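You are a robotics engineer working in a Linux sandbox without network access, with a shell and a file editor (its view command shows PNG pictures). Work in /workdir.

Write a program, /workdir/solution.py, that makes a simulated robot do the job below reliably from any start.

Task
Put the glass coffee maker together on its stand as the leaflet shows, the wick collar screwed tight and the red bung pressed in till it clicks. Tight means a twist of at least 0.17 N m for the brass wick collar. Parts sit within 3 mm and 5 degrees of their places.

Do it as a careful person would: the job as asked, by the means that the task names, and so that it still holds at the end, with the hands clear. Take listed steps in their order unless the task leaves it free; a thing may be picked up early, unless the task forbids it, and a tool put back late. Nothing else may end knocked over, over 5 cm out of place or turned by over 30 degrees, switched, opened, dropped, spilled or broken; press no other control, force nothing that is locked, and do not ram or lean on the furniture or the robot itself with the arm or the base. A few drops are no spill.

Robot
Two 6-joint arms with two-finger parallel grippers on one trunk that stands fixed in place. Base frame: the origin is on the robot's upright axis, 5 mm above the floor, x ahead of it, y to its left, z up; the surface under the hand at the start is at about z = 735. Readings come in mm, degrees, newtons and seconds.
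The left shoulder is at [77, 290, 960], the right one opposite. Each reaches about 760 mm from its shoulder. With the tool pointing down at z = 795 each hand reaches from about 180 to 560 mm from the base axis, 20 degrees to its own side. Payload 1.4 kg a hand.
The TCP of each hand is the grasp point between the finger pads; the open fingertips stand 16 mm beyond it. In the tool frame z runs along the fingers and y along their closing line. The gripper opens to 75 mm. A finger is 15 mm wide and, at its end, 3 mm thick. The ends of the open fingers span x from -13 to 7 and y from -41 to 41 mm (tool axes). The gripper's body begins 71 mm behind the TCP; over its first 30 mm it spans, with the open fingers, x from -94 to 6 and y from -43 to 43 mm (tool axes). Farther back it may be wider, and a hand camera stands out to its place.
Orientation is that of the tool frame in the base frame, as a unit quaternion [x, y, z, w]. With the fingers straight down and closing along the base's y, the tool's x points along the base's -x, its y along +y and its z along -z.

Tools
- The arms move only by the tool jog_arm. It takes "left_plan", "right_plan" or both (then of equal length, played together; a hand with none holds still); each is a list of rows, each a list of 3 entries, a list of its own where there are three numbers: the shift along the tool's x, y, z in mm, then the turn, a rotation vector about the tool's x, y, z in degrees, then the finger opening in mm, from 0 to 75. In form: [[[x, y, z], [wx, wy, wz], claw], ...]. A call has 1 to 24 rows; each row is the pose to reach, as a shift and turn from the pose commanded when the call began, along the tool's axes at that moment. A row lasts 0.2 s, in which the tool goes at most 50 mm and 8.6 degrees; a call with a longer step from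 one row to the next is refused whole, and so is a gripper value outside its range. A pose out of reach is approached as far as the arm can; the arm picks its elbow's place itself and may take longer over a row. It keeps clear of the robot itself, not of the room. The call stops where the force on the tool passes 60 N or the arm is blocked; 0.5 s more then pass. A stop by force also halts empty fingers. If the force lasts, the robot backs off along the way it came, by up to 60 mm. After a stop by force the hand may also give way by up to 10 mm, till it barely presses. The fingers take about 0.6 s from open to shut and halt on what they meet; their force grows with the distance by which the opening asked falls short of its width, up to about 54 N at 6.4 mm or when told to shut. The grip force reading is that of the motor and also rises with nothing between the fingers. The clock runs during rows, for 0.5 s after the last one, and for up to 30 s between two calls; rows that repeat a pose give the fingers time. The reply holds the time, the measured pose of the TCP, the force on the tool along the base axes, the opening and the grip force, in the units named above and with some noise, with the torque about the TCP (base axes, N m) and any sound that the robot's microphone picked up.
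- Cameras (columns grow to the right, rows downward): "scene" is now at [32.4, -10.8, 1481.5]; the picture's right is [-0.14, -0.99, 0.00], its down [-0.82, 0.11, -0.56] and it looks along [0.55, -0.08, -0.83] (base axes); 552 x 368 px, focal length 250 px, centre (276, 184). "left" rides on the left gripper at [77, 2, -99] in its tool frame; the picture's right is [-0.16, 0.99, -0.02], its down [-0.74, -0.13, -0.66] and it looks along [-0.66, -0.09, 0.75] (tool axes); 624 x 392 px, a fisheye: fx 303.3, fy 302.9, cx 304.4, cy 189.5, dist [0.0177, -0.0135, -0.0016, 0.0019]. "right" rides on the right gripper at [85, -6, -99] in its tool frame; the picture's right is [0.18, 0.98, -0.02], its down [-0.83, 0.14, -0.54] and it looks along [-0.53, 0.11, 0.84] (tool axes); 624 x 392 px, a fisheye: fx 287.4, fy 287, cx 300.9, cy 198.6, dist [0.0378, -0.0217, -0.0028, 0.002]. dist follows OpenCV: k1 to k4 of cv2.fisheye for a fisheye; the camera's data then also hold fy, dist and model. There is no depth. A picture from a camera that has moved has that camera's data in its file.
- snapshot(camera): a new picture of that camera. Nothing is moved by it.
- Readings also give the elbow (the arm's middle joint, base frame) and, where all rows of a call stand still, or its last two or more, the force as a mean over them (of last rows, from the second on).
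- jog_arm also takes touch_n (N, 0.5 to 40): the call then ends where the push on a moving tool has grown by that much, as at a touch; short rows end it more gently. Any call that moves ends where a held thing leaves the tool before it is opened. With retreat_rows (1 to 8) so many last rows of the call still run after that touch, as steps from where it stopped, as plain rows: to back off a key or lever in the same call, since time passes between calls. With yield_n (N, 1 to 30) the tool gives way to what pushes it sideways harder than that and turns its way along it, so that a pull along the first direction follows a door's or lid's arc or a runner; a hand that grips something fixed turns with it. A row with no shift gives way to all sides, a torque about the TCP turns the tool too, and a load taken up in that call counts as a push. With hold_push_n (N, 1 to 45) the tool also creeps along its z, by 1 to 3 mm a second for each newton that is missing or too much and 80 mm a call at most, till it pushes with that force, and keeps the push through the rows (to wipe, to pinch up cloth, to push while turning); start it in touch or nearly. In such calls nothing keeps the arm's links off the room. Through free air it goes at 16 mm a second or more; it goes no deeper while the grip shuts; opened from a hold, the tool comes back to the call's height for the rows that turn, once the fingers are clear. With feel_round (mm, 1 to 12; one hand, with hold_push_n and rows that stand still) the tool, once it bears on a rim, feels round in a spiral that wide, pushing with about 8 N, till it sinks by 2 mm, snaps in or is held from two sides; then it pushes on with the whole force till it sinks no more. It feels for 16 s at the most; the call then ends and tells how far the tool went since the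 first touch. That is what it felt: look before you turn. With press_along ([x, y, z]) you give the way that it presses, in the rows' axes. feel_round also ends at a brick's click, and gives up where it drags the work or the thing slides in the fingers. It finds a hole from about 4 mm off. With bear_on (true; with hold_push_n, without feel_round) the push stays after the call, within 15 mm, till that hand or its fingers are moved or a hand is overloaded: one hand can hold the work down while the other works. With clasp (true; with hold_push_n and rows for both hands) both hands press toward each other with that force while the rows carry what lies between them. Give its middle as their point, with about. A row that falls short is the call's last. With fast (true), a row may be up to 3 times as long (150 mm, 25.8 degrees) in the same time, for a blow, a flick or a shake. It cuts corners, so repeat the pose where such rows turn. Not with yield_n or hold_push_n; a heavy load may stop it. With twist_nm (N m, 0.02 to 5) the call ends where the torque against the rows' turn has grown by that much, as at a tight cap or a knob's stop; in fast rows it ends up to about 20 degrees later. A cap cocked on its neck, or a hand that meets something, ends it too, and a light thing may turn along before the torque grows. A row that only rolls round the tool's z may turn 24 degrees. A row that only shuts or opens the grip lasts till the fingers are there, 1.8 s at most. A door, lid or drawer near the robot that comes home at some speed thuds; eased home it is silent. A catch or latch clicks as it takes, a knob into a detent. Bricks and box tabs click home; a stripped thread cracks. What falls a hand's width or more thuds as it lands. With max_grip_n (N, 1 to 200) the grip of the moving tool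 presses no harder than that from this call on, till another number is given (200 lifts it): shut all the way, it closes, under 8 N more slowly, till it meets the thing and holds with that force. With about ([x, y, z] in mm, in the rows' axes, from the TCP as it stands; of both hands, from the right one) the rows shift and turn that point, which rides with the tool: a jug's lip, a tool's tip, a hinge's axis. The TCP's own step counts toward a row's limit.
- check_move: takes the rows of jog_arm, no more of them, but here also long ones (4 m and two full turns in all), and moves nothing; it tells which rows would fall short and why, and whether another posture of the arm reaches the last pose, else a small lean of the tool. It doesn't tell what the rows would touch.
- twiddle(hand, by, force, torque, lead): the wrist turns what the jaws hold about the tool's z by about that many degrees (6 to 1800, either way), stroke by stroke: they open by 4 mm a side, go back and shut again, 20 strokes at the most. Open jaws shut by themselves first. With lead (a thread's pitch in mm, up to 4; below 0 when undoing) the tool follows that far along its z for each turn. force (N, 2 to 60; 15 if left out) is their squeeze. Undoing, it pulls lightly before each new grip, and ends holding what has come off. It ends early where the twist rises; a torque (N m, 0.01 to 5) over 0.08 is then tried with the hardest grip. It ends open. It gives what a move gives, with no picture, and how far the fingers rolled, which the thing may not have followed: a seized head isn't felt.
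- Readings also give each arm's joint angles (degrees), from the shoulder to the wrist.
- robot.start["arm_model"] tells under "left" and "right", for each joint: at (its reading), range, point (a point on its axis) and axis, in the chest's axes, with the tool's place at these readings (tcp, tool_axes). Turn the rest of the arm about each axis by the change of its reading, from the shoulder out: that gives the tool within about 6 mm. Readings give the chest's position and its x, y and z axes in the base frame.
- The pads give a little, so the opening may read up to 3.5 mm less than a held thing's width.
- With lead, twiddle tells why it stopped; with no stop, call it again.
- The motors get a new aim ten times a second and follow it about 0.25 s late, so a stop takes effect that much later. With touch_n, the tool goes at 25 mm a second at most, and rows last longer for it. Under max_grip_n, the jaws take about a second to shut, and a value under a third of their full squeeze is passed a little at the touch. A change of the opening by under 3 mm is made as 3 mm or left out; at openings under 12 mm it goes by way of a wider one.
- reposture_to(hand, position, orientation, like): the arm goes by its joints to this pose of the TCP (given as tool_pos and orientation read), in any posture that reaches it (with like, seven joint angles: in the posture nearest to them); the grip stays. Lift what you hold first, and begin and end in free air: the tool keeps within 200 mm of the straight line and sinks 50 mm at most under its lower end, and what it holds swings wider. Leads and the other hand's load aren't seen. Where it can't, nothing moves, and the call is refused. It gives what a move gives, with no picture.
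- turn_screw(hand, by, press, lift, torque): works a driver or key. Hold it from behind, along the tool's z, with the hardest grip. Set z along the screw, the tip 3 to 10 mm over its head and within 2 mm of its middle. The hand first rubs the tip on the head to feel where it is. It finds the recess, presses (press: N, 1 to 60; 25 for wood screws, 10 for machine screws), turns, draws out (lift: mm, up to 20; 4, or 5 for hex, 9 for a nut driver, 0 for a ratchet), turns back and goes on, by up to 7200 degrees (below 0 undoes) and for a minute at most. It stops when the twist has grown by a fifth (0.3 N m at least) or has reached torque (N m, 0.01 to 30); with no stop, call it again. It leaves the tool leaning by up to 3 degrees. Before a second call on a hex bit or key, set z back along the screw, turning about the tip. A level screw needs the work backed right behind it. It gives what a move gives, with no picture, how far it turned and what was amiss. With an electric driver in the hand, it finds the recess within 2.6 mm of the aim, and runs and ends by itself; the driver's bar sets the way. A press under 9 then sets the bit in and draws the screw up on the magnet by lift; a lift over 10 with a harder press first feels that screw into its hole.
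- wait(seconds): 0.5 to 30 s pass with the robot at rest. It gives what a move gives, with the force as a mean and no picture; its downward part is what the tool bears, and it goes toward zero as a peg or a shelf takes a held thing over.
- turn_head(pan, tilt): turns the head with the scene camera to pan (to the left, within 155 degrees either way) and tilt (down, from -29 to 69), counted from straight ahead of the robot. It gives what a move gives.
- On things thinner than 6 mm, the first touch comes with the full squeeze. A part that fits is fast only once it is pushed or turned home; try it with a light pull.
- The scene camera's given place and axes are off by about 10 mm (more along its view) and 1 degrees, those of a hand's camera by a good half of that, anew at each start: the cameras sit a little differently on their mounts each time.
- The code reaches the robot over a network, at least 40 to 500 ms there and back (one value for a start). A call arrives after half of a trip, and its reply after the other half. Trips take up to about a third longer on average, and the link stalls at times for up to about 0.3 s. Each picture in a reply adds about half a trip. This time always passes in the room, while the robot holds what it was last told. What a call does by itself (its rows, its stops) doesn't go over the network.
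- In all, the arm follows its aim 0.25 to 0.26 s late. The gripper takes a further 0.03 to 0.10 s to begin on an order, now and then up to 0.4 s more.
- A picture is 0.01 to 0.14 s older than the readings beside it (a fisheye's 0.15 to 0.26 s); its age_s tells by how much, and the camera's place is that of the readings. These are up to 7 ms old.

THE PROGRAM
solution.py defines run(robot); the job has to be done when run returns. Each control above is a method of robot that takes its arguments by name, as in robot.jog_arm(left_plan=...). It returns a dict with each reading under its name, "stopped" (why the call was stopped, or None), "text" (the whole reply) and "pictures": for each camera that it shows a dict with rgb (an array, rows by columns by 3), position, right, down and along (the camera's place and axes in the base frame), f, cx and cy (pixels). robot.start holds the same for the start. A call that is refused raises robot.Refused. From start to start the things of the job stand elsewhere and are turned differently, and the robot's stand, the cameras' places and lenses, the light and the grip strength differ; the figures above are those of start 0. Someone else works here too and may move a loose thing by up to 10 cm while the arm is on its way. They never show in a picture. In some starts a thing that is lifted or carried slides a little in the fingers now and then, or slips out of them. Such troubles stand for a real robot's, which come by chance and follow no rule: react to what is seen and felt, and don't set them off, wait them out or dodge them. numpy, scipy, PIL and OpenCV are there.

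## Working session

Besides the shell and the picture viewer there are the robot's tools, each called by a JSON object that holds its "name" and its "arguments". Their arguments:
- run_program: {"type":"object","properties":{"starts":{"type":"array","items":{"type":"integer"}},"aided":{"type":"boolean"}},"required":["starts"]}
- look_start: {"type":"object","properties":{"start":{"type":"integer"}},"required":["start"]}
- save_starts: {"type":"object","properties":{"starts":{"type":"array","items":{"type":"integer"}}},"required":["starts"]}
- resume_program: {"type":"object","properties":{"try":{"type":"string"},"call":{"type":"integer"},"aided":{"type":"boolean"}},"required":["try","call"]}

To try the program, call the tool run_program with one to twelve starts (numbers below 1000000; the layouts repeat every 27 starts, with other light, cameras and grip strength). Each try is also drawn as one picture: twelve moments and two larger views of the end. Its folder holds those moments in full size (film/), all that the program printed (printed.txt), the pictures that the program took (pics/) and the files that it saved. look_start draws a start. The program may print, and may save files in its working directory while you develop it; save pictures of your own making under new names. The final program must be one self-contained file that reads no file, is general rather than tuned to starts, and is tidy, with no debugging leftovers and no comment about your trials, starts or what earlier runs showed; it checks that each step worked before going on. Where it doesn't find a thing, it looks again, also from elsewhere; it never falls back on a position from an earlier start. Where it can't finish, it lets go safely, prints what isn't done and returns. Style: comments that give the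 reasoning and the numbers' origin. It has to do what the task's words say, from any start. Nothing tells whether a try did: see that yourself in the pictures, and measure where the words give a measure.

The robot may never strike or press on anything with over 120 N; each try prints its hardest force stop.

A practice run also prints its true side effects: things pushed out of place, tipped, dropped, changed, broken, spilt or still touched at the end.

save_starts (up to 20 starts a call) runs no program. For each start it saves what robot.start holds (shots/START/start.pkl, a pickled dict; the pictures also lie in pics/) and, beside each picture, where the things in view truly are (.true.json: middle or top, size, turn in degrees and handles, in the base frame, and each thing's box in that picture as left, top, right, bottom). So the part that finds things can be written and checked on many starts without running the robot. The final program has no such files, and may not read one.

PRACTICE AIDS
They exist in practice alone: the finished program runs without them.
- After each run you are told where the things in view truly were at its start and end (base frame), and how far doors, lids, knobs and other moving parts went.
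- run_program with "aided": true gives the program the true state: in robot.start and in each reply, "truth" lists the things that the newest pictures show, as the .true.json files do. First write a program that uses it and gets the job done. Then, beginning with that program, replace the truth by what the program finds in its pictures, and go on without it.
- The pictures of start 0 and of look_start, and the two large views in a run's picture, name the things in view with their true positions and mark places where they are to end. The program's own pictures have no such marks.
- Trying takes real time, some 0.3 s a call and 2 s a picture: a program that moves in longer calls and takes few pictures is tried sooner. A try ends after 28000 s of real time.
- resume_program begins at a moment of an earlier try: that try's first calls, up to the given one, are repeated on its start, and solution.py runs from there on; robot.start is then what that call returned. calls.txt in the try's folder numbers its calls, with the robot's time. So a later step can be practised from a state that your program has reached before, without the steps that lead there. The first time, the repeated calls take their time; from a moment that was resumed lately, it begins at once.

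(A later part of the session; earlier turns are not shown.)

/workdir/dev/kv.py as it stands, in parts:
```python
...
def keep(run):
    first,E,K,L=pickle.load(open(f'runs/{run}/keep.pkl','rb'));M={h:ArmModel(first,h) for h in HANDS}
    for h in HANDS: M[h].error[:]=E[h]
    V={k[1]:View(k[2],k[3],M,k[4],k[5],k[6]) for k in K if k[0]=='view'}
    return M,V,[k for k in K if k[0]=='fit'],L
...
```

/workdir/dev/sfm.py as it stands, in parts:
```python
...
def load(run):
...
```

```bash
cd /workdir && cat src/85_handle.py
```

```text
# ----------------------------------------------------------------- handling

# How each part is held: the height above its foot and the depth along the tool's z at which the
# pads meet it, its width there, the opening for the approach, the squeeze (N; glass gets little),
# the lift that frees it, and the hand's pitches, best first. Steep hands don't reach high or far;
# flat ones, beyond 50 degrees, have their camera on the table when they take a low part.
Hold = namedtuple("Hold", "height depth width opening squeeze lift pitches")
HOLDS = {
    "collar": Hold(11.0, 8, 30.0, 52, 200, 35, (0, 15, 30, 42)),
    "burner": Hold(14.0, 8, 52.0, 75, 30, 35, (25, 12, 38, 0, 46)),
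    "lamp": Hold(40.0, 8, 30.0, 46, 200, 35, (50, 56, 40, 25, 0)),
    "globe": Hold(107.0, 2, 42.4, 68, 30, 35, (50, 40, 58, 66, 74)),
    "bung": Hold(23.5, 8, 43.0, 66, 20, 35, (36, 44, 26, 50, 15)),
    "funnel": Hold(154.0, 2, 73.0, 75, 25, 118, (70, 62, 78, 86)),
    "rod": Hold(91.0, 8, 13.2, 30, 25, 48, (44, 50, 56, 62, 68)),
    "lid": Hold(27.0, 8, 22.0, 46, 25, 35, (44, 50, 36, 25)),
}
# Where each part goes: onto which other, the height of its foot in that one's frame when home,
# how much higher it is when its tip is level with the mouth, and the height above which the other's
# edges belong to that mouth; all of these follow from the shapes. Then the push (N) that beds it
# down, and by how many degrees it leans on arrival, because a flatter hand reaches higher.
Seat = namedtuple("Seat", "host height entry mouth push lean")
SEATS = {
    "collar": Seat("burner", 35.0, 3.0, 20.0, 4, 0),
    "lamp": Seat("stand", Stand.PLATE_TOP, 0.0, 12.0, 0, 0),
    "globe": Seat("stand", 75.5, 8.5, 74.0, 2, 0),
    "bung": Seat("globe", 110.5, 14.5, 92.0, 12, 0),
    "funnel": Seat("bung", -73.3, 100.0, 14.0, 3, 0),
    "rod": Seat("funnel", 82.5, 109.5, 183.0, 0, 22),
    "lid": Seat("funnel", 185.4, 6.6, 183.0, 1, 8),
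}
HOVER = 20.0    # how far above the mouth a part arrives
Plan = namedtuple("Plan", "score hand pitch")


def hosts(name):
    """The parts that bear this one when it is home, from the top down."""
    return (SEATS[name].host, *hosts(SEATS[name].host)) if name in SEATS else ()


def nominal_grip(name, pitch):
    """The part's pose in the tool frame when it is taken as intended."""
    hold, R = HOLDS[name], hand_axes(0, pitch)
    return inverse(pose(hold.height * UP - hold.depth * R[:, 2], R))


def backed(T, distance):
    return shifted(T, -distance * T[:3, 2])


class Berth(namedtuple("Berth", "position rise lean touching hands pitches", defaults=(0, 0, (), HANDS, None))):
    """A place for a part's foot; how high above it the part must be able to come, and its lean there;
    the things that it and the fingers may come near; and the hands and pitches that will do."""

    def tool(self, grip, yaw, height=0.0):
        """The tool's pose, at that yaw, that has the held part so high above the place."""
        lean = self.lean * max(height, 0) / max(self.rise, 1)
        R = turn([0, 0, yaw]) @ turn([0, -lean, 0]) @ turn([0, 0, -hand_yaw(inverse(grip))])
        return pose(self.position + height * UP, R) @ inverse(grip)


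def flat_berth(position, **options):
    """For standing a part on something flat: it comes in along the fingers, to just above it."""
    return Berth(position + 6 * UP, **options)


class Handler:
    """Taking parts, putting them down and fitting them together."""

    def __init__(self, rig, sight):
        self.rig, self.sight, self.world = rig, sight, rig.world

    # ---- planning

    def stance(self, hand, name, grip, berth):
        """Score and yaw of the best heading for a hand to have a part at a berth, or (-inf, None)."""
        rig, best = self.rig, (-np.inf, None)
        radial = bearing(berth.position - rig.models[hand].base)
        for offset in (0, 15, -15, 30, -30, 45, -45, 60, -60):
            T = berth.tool(grip, radial + offset)
            postures = [rig.solve(hand, T)]
            for other in (berth.tool(grip, radial + offset, berth.rise), backed(T, 60)):
                postures.append(None if postures[-1] is None else rig.solve(hand, other, postures[0]))
            if postures[-1] is None:
                continue
            room = min(rig.clearance(hand, joints, HOLDS[name].opening, ("table", name, *berth.touching)) for joints in postures)
            score = min(room, 20) + min(*map(rig.models[hand].slack, postures), 14) - abs(offset) / 15
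            if room > 3 and score > best[0]:
                best = (score, radial + offset)
            if best[0] > 33 - abs(offset) / 15:
                break
        return best

    def source(self, name, T=None):
        """The berth from which a part is taken. If it leans, the spot where the pads meet it counts."""
        T, hold = self.world.places[name] if T is None else T, HOLDS[name]
        on_host = name in SEATS and name != "lamp" and SEATS[name].host in self.world.places and np.linalg.norm(T[:3, 3] - self.home(name)) < 30
        return Berth(apply(T, hold.height * UP) - hold.height * UP, hold.lift, touching=hosts(name) if on_host else ())

    def plan(self, name, source, goal):
        """The best hand and pitch with which to carry a part from one berth to another, or None."""
        plans = []
        for hand, (rank, pitch) in product(goal.hands, enumerate(goal.pitches or HOLDS[name].pitches)):
            if all(plan.score < 34 - 1.5 * rank for plan in plans):
                grip = nominal_grip(name, pitch)
                score = self.stance(hand, name, grip, source)[0]
                score = min(score, self.stance(hand, name, grip, goal)[0]) if score > -np.inf else score
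                plans.append(Plan(score - 1.5 * rank, hand, pitch))
        return max(plans) if max(plans).score > -np.inf else None

    def free_spots(self, name, around):
        """Places on the table with room for a part, the nearest to a point first. They lie among
        the places where parts are found, so that there is surely table under them."""
        spots = np.array([(x, y, self.world.table) for x in range(330, 511, 20) for y in range(-340, 341, 20)])
        room = np.array([self.world.clearance(spot[None] + 10 * UP, ignore=("table", name)) for spot in spots]) - SHAPES[name].radius
        cost = np.linalg.norm((spots - around)[:, :2], axis=1) - 3 * np.minimum(room, 55)
        return [spots[n] for n in np.argsort(cost) if room[n] > 22]

    def stopover(self, name, goal, reaches):
        """A free place that passes a test and from which some hand can take the part on to the goal."""
        for spot in self.free_spots(name, goal.position * [0.85, 0.7, 1])[::3] if name not in RACK_FOOT else ():
            if reaches(flat_berth(spot)) and self.plan(name, self.source(name, pose(spot)), goal):
                return spot
        raise Trouble(f"no hand can bring the {name} to its place")

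    # ---- taking and leaving

    def holder(self, name):
        return next((hand for hand, load in self.rig.loads.items() if load[0] == name), None)

    def close_on(self, hand, name, grip, yaw, backs=(25, 0)):
        """Bring the open fingers round a part and shut them. False if it is not there."""
        rig, hold = self.rig, HOLDS[name]
        # Each look is from nearer and leaves less way to go by dead reckoning.
        for back in backs:
            if not self.sight.confirm(name, [rig.look(hand)]):
                return False
            target = backed(self.source(name).tool(grip, yaw), back)
            rig.move(hand, target, pace=6)
            rig.settle(hand, target)
        rig.span[hand] = rig.grip(hand, 0, max_grip_n=hold.squeeze)
        if not -4.5 < rig.span[hand] - hold.width < 2:    # the pads give by up to 3.5 mm
            return False
        grip = inverse(rig.tool(hand)) @ self.world.places.pop(name)
        grip = spun(grip, hand_yaw(inverse(grip)))               # its y along the closing line
        grip[1, 3] -= apply(grip, hold.height * UP)[1]           # the pads have centred it
        rig.loads[hand] = name, grip
        self.world.loose.discard(name)
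        return True

    def pick(self, name, plan):
        """Take a part and lift it, unless it or a neighbour turns out to be elsewhere."""
        rig, hold, hand = self.rig, HOLDS[name], plan.hand
        self.sight.rest(OTHER[hand])
        grip, source = nominal_grip(name, plan.pitch), self.source(name)
        yaw = self.stance(hand, name, grip, source)[1]
        if yaw is None:
            return
        rig.travel(hand, rig.solve(hand, backed(source.tool(grip, yaw), 60)))
        rig.grip(hand, hold.opening)
        # Of the loose things only the globe is tall enough to be upset by the hand.
        if not self.sight.review(hand, source.position, {"globe"} - {name}):
            return
        if not self.close_on(hand, name, grip, yaw):
            rig.grip(hand, hold.opening)
            rig.move(hand, backed(source.tool(grip, yaw), 60), pace=8)
            self.sight.check(name, hand)
            return
        start = rig.tool(hand)
        rig.move(hand, shifted(start, 6 * UP), pace=3)
        rig.move(hand, shifted(start, hold.lift * UP), pace=6)
        self.sight.measure_grip(hand)

    def release(self, hand, opening=None):
        """Let go and back out along the fingers."""
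        rig, name = self.rig, self.rig.loads[hand][0]
        self.world.places[name] = rig.held(hand)
        del rig.loads[hand]
        rig.grip(hand, opening or HOLDS[name].opening)
        rig.move(hand, backed(rig.tool(hand), 60), pace=8)

    def bring(self, hand, berth):
        """Carry the held part to where it comes in to a berth; returns the hand's yaw there."""
        rig, (name, grip) = self.rig, self.rig.loads[hand]
        self.sight.rest(OTHER[hand])
        yaw = self.stance(hand, name, grip, berth)[1]
        if yaw is None:
            raise Trouble(f"no room to put the {name} down")
        rig.travel(hand, rig.solve(hand, berth.tool(grip, yaw, berth.rise) if berth.rise else backed(berth.tool(grip, yaw), 55)))
        self.sight.measure_grip(hand)
        return yaw

    def set_down(self, hand, berth, yaw):
        rig, (name, grip) = self.rig, self.rig.loads[hand]
        rig.move(hand, berth.tool(grip, yaw), pace=6)
        rig.settle(hand, berth.tool(grip, yaw))
        # The arm is soft: an aim 2.5 mm too low presses with less than a newton.
        rig.move(hand, berth.tool(grip, yaw, -8.5), pace=2.5, free=False)
        self.release(hand)
        self.world.places[name] = pose(np.r_[self.world.places[name][:2, 3], berth.position[2] - 6])

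    def put(self, hand, spot):
        """Stand the held part on the table, unless something has been moved near the spot."""
        name = self.rig.loads[hand][0]
        yaw = self.bring(hand, flat_berth(spot))
        if self.sight.review(hand, spot, self.world.loose):
            self.set_down(hand, flat_berth(spot), yaw)
            self.world.loose.add(name)
            self.sight.check(name, hand, [self.rig.look(hand)])

    def fetch(self, name, goal):
        """Get a part into a hand that can take it to the goal, by way of a stopover if none can at once."""
        for _ in range(10):
            hand = self.holder(name)
            if hand:
                grip = self.rig.loads[hand][1]
                pitch = 180 - lean(grip)
                suits = hand in goal.hands and min(abs(pitch - wanted) for wanted in goal.pitches or [pitch]) < 7
                if suits and self.stance(hand, name, grip, goal)[1] is not None:
                    return hand
                self.put(hand, self.stopover(name, goal, lambda berth: self.stance(hand, name, grip, berth)[1] is not None))
            else:
                for hand in HANDS:
                    self.sight.rest(hand)
                source = self.source(name)
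                plan = self.plan(name, source, goal)
                self.pick(name, plan or self.plan(name, source, flat_berth(self.stopover(name, goal, lambda berth: self.plan(name, source, berth)))))
        raise Trouble(f"cannot get hold of the {name}")

    # ---- fitting

    def home(self, name):
        seat = SEATS[name]
        return apply(self.world.places[seat.host], seat.mouth * UP) + (seat.height - seat.mouth) * UP

    def seat_berth(self, name, **options):
        seat = SEATS[name]
        return Berth(self.home(name), seat.entry + HOVER, seat.lean, hosts(name), **options)

    def line_up(self, hand, yaw):
        """Hold the part just over the mouth, measured against it with the other hand's camera and its own."""
        rig, name = self.rig, self.rig.loads[hand][0]
        seat, berth = SEATS[name], self.seat_berth(name)
        mouth, sway = berth.position + seat.entry * UP, 1.0 if SHAPES[name].height > 50 else 0.5
        rig.settle(hand, berth.tool(rig.loads[hand][1], yaw, seat.entry + 9))
        views, spread = self.sight.watch(OTHER[hand], [mouth, mouth + 25 * UP], through=hosts(name)), 3.0
        for _ in range(4):
            held = rig.held(hand)
            fit = self.sight.relate(name, held, [spread, spread, spread, sway, sway, 0], seat.host, seat.mouth,
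                                    views + [rig.look(hand)], HOLDS[name].height / 2 * UP)
            if not is_good(fit):
                raise Trouble(f"cannot see the {name} over the {seat.host}")
            rig.loads[hand] = name, inverse(rig.tool(hand)) @ fit.T
            if spread < 3 and np.linalg.norm((fit.T[:3, 3] - mouth)[:2]) < 0.9:
                return
            rig.settle(hand, berth.tool(rig.loads[hand][1], yaw, seat.entry + 5), tolerance=0.5)
            views, spread = [rig.look(OTHER[hand])], 1.0

    def insert(self, hand):
        """Bring the held part to its seat and lower it in; returns the hand's yaw."""
        rig, name = self.rig, self.rig.loads[hand][0]
        seat, berth = SEATS[name], self.seat_berth(name)
        yaw = self.bring(hand, berth)
        self.line_up(hand, yaw)
        self.sight.rest(OTHER[hand])
        grip = rig.loads[hand][1]
        # The fingers that hold the rod come down on the funnel's rim before the rod is quite home.
        fingers = gripper_points(round(HOLDS[name].opening))
        lowest = next((height for height in range(0, 30) if name != "rod" or
                       self.world.clearance(apply(berth.tool(grip, yaw, height), fingers)) > 2.5), 30)
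        for height in sorted({max(seat.entry - depth, lowest) for depth in (14, 45, 110)}, reverse=True):
            rig.move(hand, berth.tool(grip, yaw, height - 1.5 * (height == 0)), pace=1.5 if height > seat.entry - 20 else 3.5, free=False)
            if height == 0:
                self.bear(hand, berth.tool(grip, yaw), seat.push, apply(grip, HOLDS[name].height * UP))
            # What rests on a rim holds the soft arm up.
            if (rig.held(hand)[:3, 3] - berth.position)[2] > height + 5:
                rig.move(hand, berth.tool(grip, yaw, berth.rise), pace=4)
                raise Trouble(f"the {name} does not go into the {seat.host}")
        return yaw

    def bear(self, hand, T, push, point):
        """Push down for a moment."""
        for force in (*np.linspace(0, push, int(push / 4) + 2)[1:], 0):
            self.rig.follow(hand, [T], 8, -force * UP, point)

    def is_home(self, name, hand):
        """Whether a part that has been let go sits well within the 3 mm and 5 degrees that are allowed."""
        seat, shape, home = SEATS[name], SHAPES[name], pose(self.home(name))
        mouth, pivot = home[:3, 3] + max(seat.entry, 10) * UP, max(seat.entry, 10) * UP
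        self.world.places[name], views = home, [self.rig.look(hand)]
        for watcher in (OTHER[hand], hand, None):
            fit = self.sight.relate(name, home, [2, 2, 2.5, 2, 2, 0], seat.host, seat.mouth, views, pivot)
            if is_good(fit) and np.linalg.norm(middle(name, fit.T) - middle(name, home)) < 2.2 and lean(fit.T) < 3.5:
                return True
            if watcher:
                views += self.sight.watch(watcher, [mouth], through=(name, *hosts(name)))
        self.world.places[name] = fit.T
        return False
```

```bash
cd /workdir && cat src/90_job.py; cat dev/h.py dev/full.py dev/x12.py dev/mk.sh
```

```text
# ------------------------------------------------------------------- the job

STROKE = 106.0         # the wrist rolls 118 degrees either way
THREAD = 1150.0        # the collar seats after three turns
TABLE_PRESS = 22.0     # N; the table then holds the burner with 0.1 N m, twice what the thread runs with
TIGHT = 0.32           # N m; 0.17 are asked, and the reading is good to about 0.06
BUNG_PRESS = 53.0      # N; a push fit may take 42, friction costs a few, and the robot stops at 60
FINGERTIP = np.array([0.0, 0.0, 14.2])


class Job:
    """The leaflet's steps."""

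    def __init__(self, robot):
        self.world = World()
        self.rig = Rig(robot, self.world)
        self.sight = Sight(self.rig)
        self.handler = Handler(self.rig, self.sight)

    # ---- the wick collar

    def can_screw(self, hand, spot):
        """Whether the hand, pointing down, can roll all the way round a burner at this spot."""
        rig, radial = self.rig, bearing(spot - self.rig.models[hand].base)
        for yaw in np.linspace(-STROKE, STROKE, 9):
            joints = rig.solve(hand, Berth(spot).tool(nominal_grip("lamp", 0), radial + yaw), slack=6)
            if joints is None or rig.clearance(hand, joints, HOLDS["lamp"].opening, ("burner", "collar", "lamp", "table")) < 18:
                return False
        return 280 < np.linalg.norm((spot - rig.models[hand].base)[:2]) < 420

    def workplace(self, name):
        """Have the burner stand where a hand can screw it; returns that hand."""
        handler, places = self.handler, self.world.places
        collar = self.rig.held(handler.holder("collar")) if handler.holder("collar") else places.get("collar", places.get(name))
        hands = sorted(HANDS, key=lambda hand: -SIDE[hand] * collar[1, 3])
        for _ in range(4):
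            if name in places and self.can_screw(hands[0], places[name][:3, 3]):
                return hands[0]
            for hand in list(self.rig.loads):
                if self.rig.loads[hand][0] != name:
                    self.lay_aside(hand)
            spots = handler.free_spots(name, np.array([380, 200 * SIDE[hands[0]], 0]))
            spot = next((spot for spot in spots if self.can_screw(hands[0], spot)), None)
            if spot is None:
                hands.reverse()
            else:
                handler.put(handler.fetch(name, flat_berth(spot)), spot)
        raise Trouble("no room to screw the collar on")

    def start_collar(self):
        hand = self.workplace("burner")
        self.handler.fetch("collar", self.handler.seat_berth("collar", hands=(hand,), pitches=(0,)))
        if not self.sight.check("burner", OTHER[hand], [self.rig.look(OTHER[hand])]):
            raise Trouble("the burner was moved")
        self.handler.insert(hand)
        if not self.sight.review(hand, self.handler.home("collar"), {"globe"}) and not self.can_screw(hand, self.world.places["burner"][:3, 3]):
            raise Trouble("the globe was moved into the way")
        self.run_down(hand, THREAD)

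    def roll(self, hand, berth, grip, yaw, pace, press=0.0):
        """Roll the hand about the collar to a yaw (from the arm's own direction)."""
        rig, radial = self.rig, bearing(berth.position - self.rig.models[hand].base)
        start = wrap(hand_yaw(rig.tool(hand)) - radial)
        yaws = radial + np.linspace(start, yaw, int(abs(yaw - start) / 8) + 2)[1:]
        if not rig.follow(hand, [berth.tool(grip, yaw) for yaw in yaws], pace, -press * UP, (0, 0, HOLDS["collar"].depth)):
            raise Trouble("the hand was stopped while it turned the collar")
        return start - yaw

    def run_down(self, hand, angle):
        """Turn the held collar down its thread, pressing so that the table holds the burner."""
        rig, world, handler = self.rig, self.world, self.handler
        while True:
            berth, grip = Berth(rig.held(hand)[:3, 3]), rig.loads[hand][1]
            for press in (TABLE_PRESS / 2, TABLE_PRESS):
                rig.follow(hand, [berth.tool(grip, hand_yaw(rig.tool(hand)))], 15, -press * UP, (0, 0, HOLDS["collar"].depth))
            angle -= self.roll(hand, berth, grip, -STROKE, 28, TABLE_PRESS)
            self.roll(hand, berth, grip, -STROKE, 15)
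            del rig.loads[hand]
            rig.grip(hand, HOLDS["lamp"].opening)
            # From here on the two count as one; the collar is at most 4.5 mm higher than that shape has it.
            world.places.pop("burner", None)
            world.loose.discard("burner")
            world.places["lamp"] = pose(np.r_[berth.position[:2], world.table])
            world.loose.add("lamp")
            berth, grip = Berth(world.places["lamp"][:3, 3] + 2 * UP), nominal_grip("lamp", 0)
            yaw = STROKE if angle > 0 else 0
            self.roll(hand, berth, grip, yaw, 36)
            rig.adapt(hand)
            if not handler.close_on(hand, "lamp", grip, hand_yaw(rig.tool(hand)), backs=(2,)):
                raise Trouble("lost the collar while turning it")
            if angle <= 0:
                return

    def meeting(self, hand):
        """Where this hand can hold the lamp in the air by its collar while the other takes its body
        from the side: the berth, this hand's yaw, and the other's grip and yaw."""
        rig, other, best = self.rig, OTHER[hand], (-np.inf,)
        R = hand_axes(0, 90)
        side_grip = inverse(pose(11 * UP - 6 * R[:, 2], R))
        for x, y, height in product((340, 370, 400), (90, 130, 170, 210), (150, 175, 200)):
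            berth = Berth(np.array([x, y * SIDE[hand], self.world.table + height]))
            across = bearing(berth.position - rig.models[other].base)
            T = berth.tool(side_grip, across)
            postures = [(other, rig.solve(other, T)), (other, rig.solve(other, backed(T, 70)))]
            postures += [(hand, rig.solve(hand, berth.tool(rig.loads[hand][1], across + yaw))) for yaw in self.air_stroke(hand)]
            if all(joints is not None for _, joints in postures):
                room = min(rig.clearance(arm, joints, wary=True) for arm, joints in postures)
                score = min(room, 30) + min(*(rig.models[arm].slack(joints) for arm, joints in postures), 12) - height / 50
                best = max(best, (score, berth, across), key=lambda option: option[0]) if room > 12 else best
        if len(best) == 1:
            raise Trouble("no room for both hands at the burner")
        return best[1], best[2], side_grip

    @staticmethod
    def air_stroke(hand):
        """First and last yaw, from that of the other hand, between which the grippers clear each other."""
        return (10, -60) if hand == "left" else (60, -10)

    def twist(self, hand):
        """The torque about the vertical on the hand, as a mean of several readings."""
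        return np.mean([self.rig.call("wait", seconds=0.5)[hand + "_wrist_torque"][2] for _ in range(4)])

    def tighten_collar(self):
        rig, world, handler = self.rig, self.world, self.handler
        hand = handler.holder("lamp")
        if hand is None or lean(rig.loads[hand][1]) < 172:
            hand = self.workplace("lamp")
            handler.fetch("lamp", Berth(world.places["lamp"][:3, 3], 35, hands=(hand,), pitches=(0,)))
        other = OTHER[hand]
        self.sight.rest(other)
        self.sight.rise(hand, world.table + 85)
        if not self.sight.measure_grip(hand):
            raise Trouble("the collar has not caught its thread")
        berth, across, side_grip = self.meeting(hand)
        first, last = across + np.array(self.air_stroke(hand))
        grip = rig.loads[hand][1]
        rig.travel(hand, rig.solve(hand, berth.tool(grip, first)))
        rig.settle(hand, berth.tool(grip, first))
        rig.grip(other, OPEN)
        rig.travel(other, rig.solve(other, backed(berth.tool(side_grip, across), 70)))
        lamp = rig.held(hand)
        for back in (30, 0):
            fit = self.sight.fit("lamp", lamp, [3, 3, 3, 1, 1, 0], [rig.look(other)])
            if not is_good(fit):
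                raise Trouble("the second hand cannot see the burner")
            lamp = fit.T
            rig.settle(other, backed(Berth(lamp[:3, 3]).tool(side_grip, across), back))
        try:
            if abs(rig.grip(other, 0, max_grip_n=40) - HOLDS["burner"].width) > 4:
                raise Trouble("the second hand missed the burner")
            berth, tight = Berth(rig.held(hand)[:3, 3]), False
            for yaw in np.arange(first - 4, last, -4):
                rig.follow(hand, [berth.tool(grip, yaw)], 10)
                tight = rig.reply[hand + "_wrist_torque"][2] > TIGHT - 0.12 and self.twist(hand) > TIGHT
                if tight:
                    break
            rig.follow(hand, [berth.tool(grip, hand_yaw(rig.tool(hand)) + 2)], 10)
        finally:
            rig.grip(other, OPEN)
            rig.move(other, backed(rig.tool(other), 70))
        self.sight.rest(other)
        if not tight:
            self.lay_aside(hand)
            hand = self.workplace("lamp")
            handler.fetch("lamp", Berth(world.places["lamp"][:3, 3], 35, hands=(hand,), pitches=(0,)))
            raise Trouble("the collar is not tight yet")

    # ---- the burner

    def guide(self, distance):
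        """A point of the guide's middle line on the plate, so far before the ring's middle."""
        return apply(self.world.places["stand"], [-distance, 0, Stand.PLATE_TOP])

    def place_lamp(self):
        """Stand the lamp in the mouth of the guide: nearer than 50 mm the fingers would meet the ring."""
        rig, handler = self.rig, self.handler
        hand = handler.fetch("lamp", flat_berth(self.guide(52), pitches=(50, 56)))
        yaw = handler.bring(hand, flat_berth(self.guide(52)))
        if not self.sight.check("stand", OTHER[hand], [rig.look(hand)]):
            raise Trouble("the stand was moved")
        handler.set_down(hand, flat_berth(self.guide(52)), yaw)

    def pusher(self, R, distance):
        """The tool's pose with these axes whose shut fingertips touch a lamp so far before its place."""
        lamp, ahead = self.guide(distance), self.world.places["stand"][:3, 0]
        T = pose(lamp - 26 * ahead + 13 * UP - R @ FINGERTIP, R)
        for _ in range(3):
            T = shifted(T, SHAPES["lamp"].distance(apply(T, gripper_points(0)) - lamp).min() * ahead)
        return T

    def push_stance(self, distance):
        """The hand and axes for the push. Only a gripper turned on its side fits between table and ring."""
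        rig, options = self.rig, []
        for hand, yaw, pitch, roll in product(HANDS, range(-45, 46, 15), (48, 56), (-90, -70, 70, 90)):
            R = hand_axes(bearing(self.world.places["stand"][:3, 0]) + yaw, pitch) @ turn([0, 0, roll])
            first, last = self.pusher(R, distance + 8), self.pusher(R, -2)
            natural = rig.solve(hand, first @ pose(axes=turn([0, 0, -roll])), slack=-8)
            postures = [None if natural is None else rig.solve(hand, first, natural + [0, 0, 0, 0, 0, -roll])]
            for T in (last, backed(first, 50)):
                postures.append(None if postures[-1] is None else rig.solve(hand, T, postures[0]))
            if postures[-1] is not None:
                room = min(rig.clearance(hand, joints, 0, ("lamp",)) for joints in postures)
                score = 2 * min(room, 9) + min(*map(rig.models[hand].slack, postures), 12) - abs(yaw) / 6
                options += [(score, hand, R, postures[-1])] * (room > 4)
        if not options:
            raise Trouble("no hand can push the burner in")
        return max(options, key=lambda option: option[0])[1:]

    def slide_lamp(self):
        rig, world, handler = self.rig, self.world, self.handler

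        def distance():
            return -apply(inverse(world.places["stand"]), world.places["lamp"][:3, 3])[0]

        if "lamp" in world.loose or handler.holder("lamp"):
            self.place_lamp()
        for hand in HANDS:
            self.sight.rest(hand)
        hand, R, posture = self.push_stance(distance())
        rig.grip(hand, 0, max_grip_n=20)
        rig.travel(hand, posture)
        self.sight.review(hand, self.guide(110), {"globe"})
        view = rig.look(hand)
        if not (self.sight.confirm("stand", [view]) and self.sight.confirm("lamp", [view])):
            raise Trouble("cannot see the burner on the stand")
        first = self.pusher(R, distance() + 8)
        rig.move(hand, first, pace=6)
        rig.settle(hand, first)
        # 2 mm beyond the guide's end the soft arm pushes with about a newton, too little to move the stand.
        rig.move(hand, self.pusher(R, -2), pace=2.5, free=False)
        rig.move(hand, self.pusher(R, 30), pace=6)
        rig.move(hand, backed(rig.tool(hand), 30), pace=8)
        if not handler.is_home("lamp", hand):
            raise Trouble("the burner is not under the ring")

    # ---- the glassware

    def assemble(self, name):
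        handler = self.handler
        hand = handler.fetch(name, handler.seat_berth(name))
        handler.insert(hand)
        handler.release(hand)
        if name != "bung" and not handler.is_home(name, hand):
            raise Trouble(f"the {name} does not sit right")

    def press_bung(self):
        """Press on the bung's top with both fingertips, harder and harder, till it snaps in."""
        rig, world = self.rig, self.world
        for hand in HANDS:
            self.sight.rest(hand)
        world.places["bung"] = pose(self.handler.home("bung"))
        top, tip = apply(world.places["bung"], SHAPES["bung"].height * UP), FINGERTIP + [5.5, 0, 0]
        hand = min(HANDS, key=lambda hand: np.linalg.norm(top - rig.models[hand].base))
        # The steeper the hand, the less the push bends its soft wrist.
        steepest = (hand_axes(bearing(top - rig.models[hand].base), pitch) for pitch in range(10, 50, 3))
        R = next((R for R in steepest if rig.solve(hand, pose(top + 25 * UP - R @ tip, R)) is not None), None)
        if R is None:
            raise Trouble("the bung is out of reach")
        rig.grip(hand, 27)    # the tips then stand midway between the bung's hole and its edge
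        rig.travel(hand, rig.solve(hand, pose(top + 25 * UP - R @ tip, R)))
        if not self.sight.confirm("bung", [rig.look(hand)]):
            raise Trouble("cannot see the bung in the globe's neck")
        T = pose(apply(world.places["bung"], SHAPES["bung"].height * UP) - R @ tip, R)
        rig.settle(hand, shifted(T, 4 * UP))
        rig.move(hand, shifted(T, -2 * UP), pace=2, free=False)
        T, model = rig.tool(hand), rig.models[hand]
        for force in np.arange(BUNG_PRESS % 4 + 4, BUNG_PRESS + 1, 4):
            # An aim that is 200 mm ahead of the tool counts as a blocked arm, except in a held push.
            aim, options = model.chain(rig.aim[hand])[0], {}
            if apart(aim, model.chain(rig.motors[hand])[0])[0] > 150:
                options = dict(hold_push_n=float(min(force, 45)), press_along=(-aim[2, :3]).tolist())
                rig.aim_unsure[hand] = True
            if not rig.follow(hand, [T], 14, -force * UP, tip, **options) or "snap" in rig.heard:
                break
        rig.follow(hand, [T], 20)
        for height in (10, 25, 25):
            rig.move(hand, shifted(T, height * UP), pace=6, free=rig.tool(hand)[2, 3] > T[2, 3] + 3)
        if "snap" not in rig.heard:
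            raise Trouble("the bung has not clicked")
        if not self.handler.is_home("bung", hand):
            raise Trouble("the bung does not sit right")

    # ---- the whole

    def lay_aside(self, hand):
        handler, (name, grip) = self.handler, self.rig.loads[hand]
        spots = handler.free_spots(name, self.rig.held(hand)[:3, 3])
        handler.put(hand, next(spot for spot in spots if handler.stance(hand, name, grip, flat_berth(spot))[1] is not None))

    def steps(self):
        return [("finding the parts", self.sight.survey),
                ("screwing the collar on", self.start_collar), ("tightening the collar", self.tighten_collar),
                ("sliding the burner under the ring", self.slide_lamp),
                ("the globe", lambda: self.assemble("globe")), ("the bung", lambda: self.assemble("bung")),
                ("pressing the bung in", self.press_bung), ("the funnel", lambda: self.assemble("funnel")),
                ("the filter rod", lambda: self.assemble("rod")), ("the lid", lambda: self.assemble("lid"))]
# dev harness appended after src: recording
import pickle,time
np.set_printoptions(precision=2,suppress=True,linewidth=200)
def tpose(t): return pose(t['centre'][:2]+[t['foot_top_z'][0]],turn([0,0,t['yaw']+90]))@pose([12.1,0,0]) if 'stand' in t['name'] else pose(t['centre'][:2]+[t['foot_top_z'][0]])
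class Spy:
    def __init__(s,robot): s.robot=robot;s.start=robot.start;s.Refused=robot.Refused;s.n=0;s.truth={};s.log=[];s.fresh=[];s.note(robot.start)
    def note(s,r):
        for t in r.get('truth') or []: s.truth[t['name'].split()[-1]]=t
    def __getattr__(s,name):
        def f(**k):
            r=getattr(s.robot,name)(**k);s.n+=1;s.note(r)
            if name=='snapshot': s.last=r['pictures'][k['camera']];s.fresh=[t['name'].split()[-1] for t in r.get('truth') or []]
            s.log.append((name,k,{a:b for a,b in r.items() if a!='pictures'}))
            extra={a:b for a,b in r.items() if not a.startswith(('left_','right_','chest','head','text','truth','pictures','time_s','stopped in','stops so far','taken')) and 'joints allow' not in a and b is not None}
            if extra: log('   !',s.n,extra)
            return r
        return f
LOG=open('dbg.txt','w');KEEP=[]
def log(*a): print(*a,file=LOG,flush=True)
def nameof(sh): return next((n for n,s in SHAPES.items() if s is sh),None) or '^'+nameof(sh.shape)
_fit=fit_shape;QUIET=[False]
def fit_shape(shape,start,spread,sightings,pivot=(0,0,0)):
    f=_fit(shape,start,spread,sightings,pivot)
    if not QUIET[0]:
        log('     fit %-8s'%nameof(shape),[getattr(s[0],'no',-1) for s in sightings],'d',(apply(f.T,pivot)-apply(start,pivot)).round(1),'rot',turn_of(f.T[:3,:3]@start[:3,:3].T).round(1),'share %.2f n %d'%(f.share,f.count))
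        KEEP.append(('fit',nameof(shape),getattr(shape,'level',None),start,spread,pivot,f.T,[(getattr(v,'no',-1),fr,[(n,T) for s,T in o for n in SHAPES if SHAPES[n] is s]) for v,fr,o in sightings]))
    return f
_look=Rig.look
def look(s,h):
    v=_look(s,h);v.no=s.robot.n
    KEEP.append(('view',v.no,h,s.robot.last,v.joints,v.widths,v.loads));return v
Rig.look=look
def trace(cls,*names):
    for n in names:
        def mk(f,n):
            def g(s,*a,**k):
                r=getattr(s,'rig',s);log(f'{r.robot.n} {r.reply["time_s"]:.0f}s >{n}',*[x.round(1) if isinstance(x,np.ndarray) and x.ndim==1 else x for x in a if not(isinstance(x,(list,np.ndarray)) and np.ndim(x)!=1) and not (isinstance(x,list) and x and isinstance(x[0],View))])
                return f(s,*a,**k)
            return g
        if hasattr(cls,n): setattr(cls,n,mk(getattr(cls,n),n))
trace(Handler,'pick','put','release','bring','fetch','line_up','lower');trace(Sight,'search','watch')
def say(r,h,tag=''):
    T=r.tool(h);p=r.reply
    log(f"{r.robot.n} {p['time_s']:6.1f} {tag:10s} p",T[:3,3].round(1),'z',(T[:3,2]*57.3).round(1),'yaw %.1f'%hand_yaw(T),'F',p[h+'_force'],'M',p[h+'_wrist_torque'],'w',p[h+'_width'],p[h+'_grasp_force'],*(('held',r.held(h)[:3,3].round(1)) if h in r.loads else ()))
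def tell(r,*names):
    for n in names:
        t=r.robot.truth.get(n)
        if t: log('      truth',n,'' if n in r.robot.fresh else '(old)',t['centre'],'yaw',t['yaw'],'tilt',t['tilt'],t['foot_top_z'])
def state(r):
    w=r.world
    return dict(start=r.first,err={h:r.models[h].error for h in HANDS},rig={k:getattr(r,k) for k in 'motors aim aim_unsure play drag bias opening loads span heard'.split()},reply={k:v for k,v in r.reply.items() if k!='pictures'},
      table=w.table,places=w.places,loose=w.loose,fixtures=[(s.radius,s.height,T) for s,T in w.fixtures],clutter=None if w.clutter is None else np.array(w.clutter.data),truth=r.robot.truth,n=r.robot.n)
def mark(r,tag): pickle.dump(state(r),open(f'state_{tag}.pkl','wb'));log('== mark',tag,'call',r.robot.n);print(tag,r.robot.n,end='; ')
def restore(robot,path):
    d=pickle.load(open(path,'rb'));w=World();r=Rig(type('R0',(),dict(start=d['start'])),w);r.robot=robot;r.first=d['start'];r.reply=d['reply']
    for h in HANDS: r.models[h].error[:]=d['err'][h]
    for k,v in d['rig'].items(): setattr(r,k,v)
    w.table,w.places,w.loose=d['table'],d['places'],d['loose'];w.fixtures=[(cylinder(a,b),T) for a,b,T in d['fixtures']];w.clutter=None if d['clutter'] is None else cKDTree(d['clutter'])
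    robot.truth=d['truth'];robot.n=d['n'];return r
def begin(robot,path=None):
    spy=Spy(robot)
    if path: r=restore(spy,path)
    else: r=Rig(spy,World());r.first=robot.start
    return r
def finish(r): pickle.dump((r.first,{h:r.models[h].error for h in HANDS},KEEP,r.robot.log),open('keep.pkl','wb'))
trace(Job,'workplace','start_collar','run_down','tighten_collar','place_lamp','slide_lamp','assemble','press_bung','lay_aside')
trace(Handler,'insert','is_home','close_on','set_down','stopover');trace(Sight,'review','check','measure_grip')
_twist=Job.twist
def twist(s,h):
    t=_twist(s,h);r=s.rig;log('   twist %.3f'%t,'lag',(r.aim[h]-r.motors[h]).round(1),'other',r.reply[OTHER[h]+'_wrist_torque']);return t
Job.twist=twist
def job_of(robot,path=None):
    r=begin(robot,path);j=Job.__new__(Job);j.rig,j.world=r,r.world;j.sight=Sight(r);j.handler=Handler(r,j.sight);return j
def go(robot,path=None,first=0,last=99,pre=None):
    j=job_of(robot,path);r=j.rig
    try:
        if pre: pre(j)
        for k,(text,step) in enumerate(j.steps()):
            if first<=k<=last:
                QUIET[0]=k==0;step();mark(r,f'step{k}');tell(r,*r.robot.fresh)
    finally: finish(r)
def run(robot): go(robot,'/workdir/runs/016_start5/state_survey.pkl',1)
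#!/bin/sh
cd /workdir; cat src/[1-8]*.py src/90_job.py dev/h.py dev/full.py "$1" > solution.py; python3 -m py_compile solution.py
```

```bash
cd /workdir && grep -n "twist\|mark\|truth burner\|truth collar" runs/026_start5/dbg.txt | head -40; cat dev/dry.py dev/kv.py; python3 - <<'E'
import pickle,numpy as np
d=pickle.load(open('runs/026_start5/keep.pkl','rb'))
log=d[3]
for i,(n,k,r) in enumerate(log[-12:]):
    print(n,len(k.get('left_plan',[])),k.get('left_plan',[[0]])[-1][0] and np.round(k['left_plan'][-1][0],1),r.get('left_tool_pos'),r.get('left_force'),r.get('left_wrist_torque'),r.get('left_width'))
E
```

```text
85:== mark step1 call 277
87:      truth burner  [343.0, 235.0, 751.0] yaw -173.0 tilt 0 [732.0, 770.0]
92:      truth collar  [343.0, 235.0, 774.0] yaw 141.0 tilt 0 [763.0, 785.0]
101:   twist 0.212 lag [ 0.1 -0.  -0.6  0.3 -0.  -1.8] other [0.04, -0.01, -0.11]
102:   twist 0.227 lag [ 0.1 -0.1 -0.5  0.4  0.  -1.8] other [0.05, -0.01, -0.23]
103:   twist 0.245 lag [ 0.1  0.  -0.7  0.6 -0.  -2.1] other [0.02, -0.05, -0.27]
104:   twist 0.600 lag [ 0.3 -0.1 -0.6  0.8  0.3 -4. ] other [-0.06, -0.1, -0.54]
105:== mark step2 call 329
107:      truth burner  [333.0, 128.0, 948.0] yaw -95.0 tilt 1 [929.0, 968.0]
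112:      truth collar  [334.0, 128.0, 970.0] yaw -154.0 tilt 1 [959.0, 982.0]
158:== mark step3 call 396
160:      truth burner  [492.0, -99.0, 765.0] yaw 111.0 tilt 0 [746.0, 784.0]
165:      truth collar  [492.0, -99.0, 787.0] yaw 52.0 tilt 0 [776.0, 798.0]
exec(open('/workdir/dev/vw.py').read())
import traceback
STIFFNESS=STIFFNESS*1e9;FRICTION=FRICTION*0;BACKLASH=BACKLASH*0
class Stub:
    def __init__(s,r,h): s.hands={h:r.tool(h) for h in HANDS};s.loads={};s.name=h
def fit_shape(shape,start,*a,**k): return Fit(start,0.8,100)
Sight.sighting=lambda s,v,n,f=BASE:(v,f,[])
VERB=os.environ.get('V')
def job_for(s,edit=None):
    st=pickle.load(open(glob.glob(f'runs/01[45]_start{s}')[0]+'/survey.pkl','rb'))[0];E,places,table,clutter=pickle.load(open(f'dev/w{s}.pkl','rb'))
    j=Job(type('R0',(),dict(start=st)));r=j.rig;w=j.world;r.reply=dict(r.reply);r.n=0;r.looks=0;r.rows=0
    for h in HANDS: r.models[h].error[:]=E[h];r.motors[h]=r.aim[h]=r.solve(h,hand_pose(h,*REST))
    w.table=table;w.places={k:v.copy() for k,v in places.items()};w.loose=set(places)-{'stand','funnel','rod'};w.clutter=None if clutter is None else cKDTree(getattr(clutter,'data',clutter))
    if edit: edit(w)
    feet={name:np.r_[w.places[name][:2,3],w.table] for name in RACK_POSTS}
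    w.fixtures=[(RACK_POSTS[name],pose(foot)) for name,foot in feet.items()]+[(RACK_BOARD,pose(foot)) for foot in np.linspace(*feet.values(),3)]
    def jog(h,aims,**o):
        r.n+=1;r.rows+=len(aims);r.motors[h]=r.aim[h]=aims[-1];r.reply[h+'_wrist_torque']=[0,0,1];return True
    def grip(h,o,**k):
        r.opening[h]=float(o);wd=o
        if o==0:
            tip=apply(r.tool(h),[0,0,6]);near=[n for n,T in w.places.items() if n in HOLDS and np.linalg.norm(apply(T,HOLDS[n].height*UP)-tip)<8]
            wd=HOLDS[near[0]].width if near else 52 if OTHER[h] in r.loads else 0
        r.reply[h+'_width']=wd;r.n+=1;return wd
    def look(h): r.looks+=1;return Stub(r,h)
    r.jog,r.grip,r.look,r.call=jog,grip,look,lambda *a,**k:r.reply;r.heard='snap'
    return j
NOTES=[]
def note(cls,n,f):
    g=getattr(cls,n)
    def k(s,*a,**kw):
        out=g(s,*a,**kw);t=f(s,out,*a,**kw)
        if t: NOTES.append(t)
        return out
    setattr(cls,n,k)
note(Handler,'pick',lambda s,o,n,p:f'{n}:{p.hand[0]}{p.pitch}({p.score:.0f})')
note(Handler,'put',lambda s,o,h,p:f'put{p[0]:.0f},{p[1]:.0f}')
note(Job,'push_stance',lambda s,o,d:f'push:{o[0][0]}')
note(Sight,'watch',lambda s,o,h,p,count=2,*a,**k:f'w{len(o)}' if len(o)<count else '')
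note(Handler,'release',lambda s,o,h:(f'drop{(s.world.places["rod"][2,3]-s.home("rod")[2]):.0f}' if 'rod' in s.world.places and s.world.places['rod'][2,3]>s.world.table+100 and 'lid' in s.world.loose else ''))
def dry(s,edit=None):
    j=job_for(s,edit);NOTES.clear();t=time.time();w=j.world;P=w.places['stand']
    try:
        for text,step in j.steps()[1:]: step()
    except Exception as e:
        NOTES.append('FAIL '+text+': '+repr(e))
        if not isinstance(e,Trouble) or VERB: traceback.print_exc()
    print(s,P[:2,3].round(),round(bearing(P[:3,0])),f'{time.time()-t:.0f}s calls {j.rig.n} rows {j.rig.rows} looks {j.rig.looks}',*NOTES,flush=True)
if __name__=='__main__':
    for s in sys.argv[1:]: dry(int(s))
exec(open('/workdir/dev/vw.py').read())
def keep(run):
    first,E,K,L=pickle.load(open(f'runs/{run}/keep.pkl','rb'));M={h:ArmModel(first,h) for h in HANDS}
    for h in HANDS: M[h].error[:]=E[h]
    V={k[1]:View(k[2],k[3],M,k[4],k[5],k[6]) for k in K if k[0]=='view'}
    return M,V,[k for k in K if k[0]=='fit'],L
def showfits(run,sel=None,out='v/a.png',cols=4,size=380,half=None,dots=True):
    M,V,F,L=keep(run);ims=[]
    for i,f in enumerate(F):
        if sel is not None and i not in sel and i-len(F) not in sel: continue
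        _,n,level,start,spread,pivot,T,S=f;sh=SHAPES[n.strip('^')];sh2=Upper(sh,level) if level else sh
        if level: sh2.radius=sh.radius
        for no,fr,o in S:
            if no in V: ims.append(lab(overlay(V[no],[(sh2,fr@T)],half,[(SHAPES[a],b) for a,b in o],size,dots),f'{i} {n} v{no}'))
    grid(ims,cols,out)
def rig_of(path):
    d=pickle.load(open(path,'rb'));w=World();r=Rig(type('R0',(),dict(start=d['start'])),w);r.reply=d['reply']
    for h in HANDS: r.models[h].error[:]=d['err'][h]
    for k,v in d['rig'].items(): setattr(r,k,v)
    w.table,w.places,w.loose=d['table'],d['places'],d['loose'];w.fixtures=[(cylinder(a,b),T) for a,b,T in d['fixtures']];w.clutter=None if d['clutter'] is None else cKDTree(d['clutter'])
    S=Sight(r);return r,S,Handler(r,S)
if __name__=='__main__' and len(sys.argv)>1: showfits(sys.argv[1],[int(a) for a in sys.argv[2:]] or None)
jog_arm 1 [-2.2 -1.7 -1.2] [498.5, -91.5, 927.1] [-7.8, 7.0, -3.6] [-0.04, -0.05, -0.01] 41.2
jog_arm 1 [7.1 1.9 5.4] [500.0, -90.0, 923.7] [-5.7, 4.1, -2.2] [0.0, -0.06, 0.11] 41.2
jog_arm 1 [-2.6 -0.9 -1.5] [498.8, -91.5, 925.6] [-2.7, 1.9, -1.8] [0.02, -0.02, 0.0] 41.2
wait 0 0 [498.8, -91.5, 925.7] [-1.6, 1.4, -1.7] [0.01, 0.01, 0.0] 41.2
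snapshot 0 0 None None None None
wait 0 0 [498.8, -91.5, 925.7] [-2.3, 0.9, -1.6] [-0.01, -0.01, -0.02] 41.2
snapshot 0 0 None None None None
jog_arm 0 0 [498.8, -91.5, 925.7] [-1.7, 2.1, -1.4] [0.03, -0.02, 0.01] 41.2
jog_arm 12 [13.2  0.2 10.9] [502.5, -93.9, 920.1] [5.1, -4.7, 1.6] [0.07, 0.12, 0.01] 41.2
jog_arm 3 [19.1  1.8  2.6] [501.1, -94.8, 919.3] [2.5, -2.0, 1.7] [-0.06, 0.0, -0.05] 41.2
jog_arm 3 [-18.5  -1.5  -5. ] [502.6, -95.4, 920.0] [-2.8, 1.7, -0.8] [-0.06, 0.03, 0.01] 41.2
jog_arm 10 [-28.8   0.5 -23.8] [499.8, -90.8, 941.0] [0.5, -0.9, -2.1] [-0.03, 0.03, 0.0] 41.2
```

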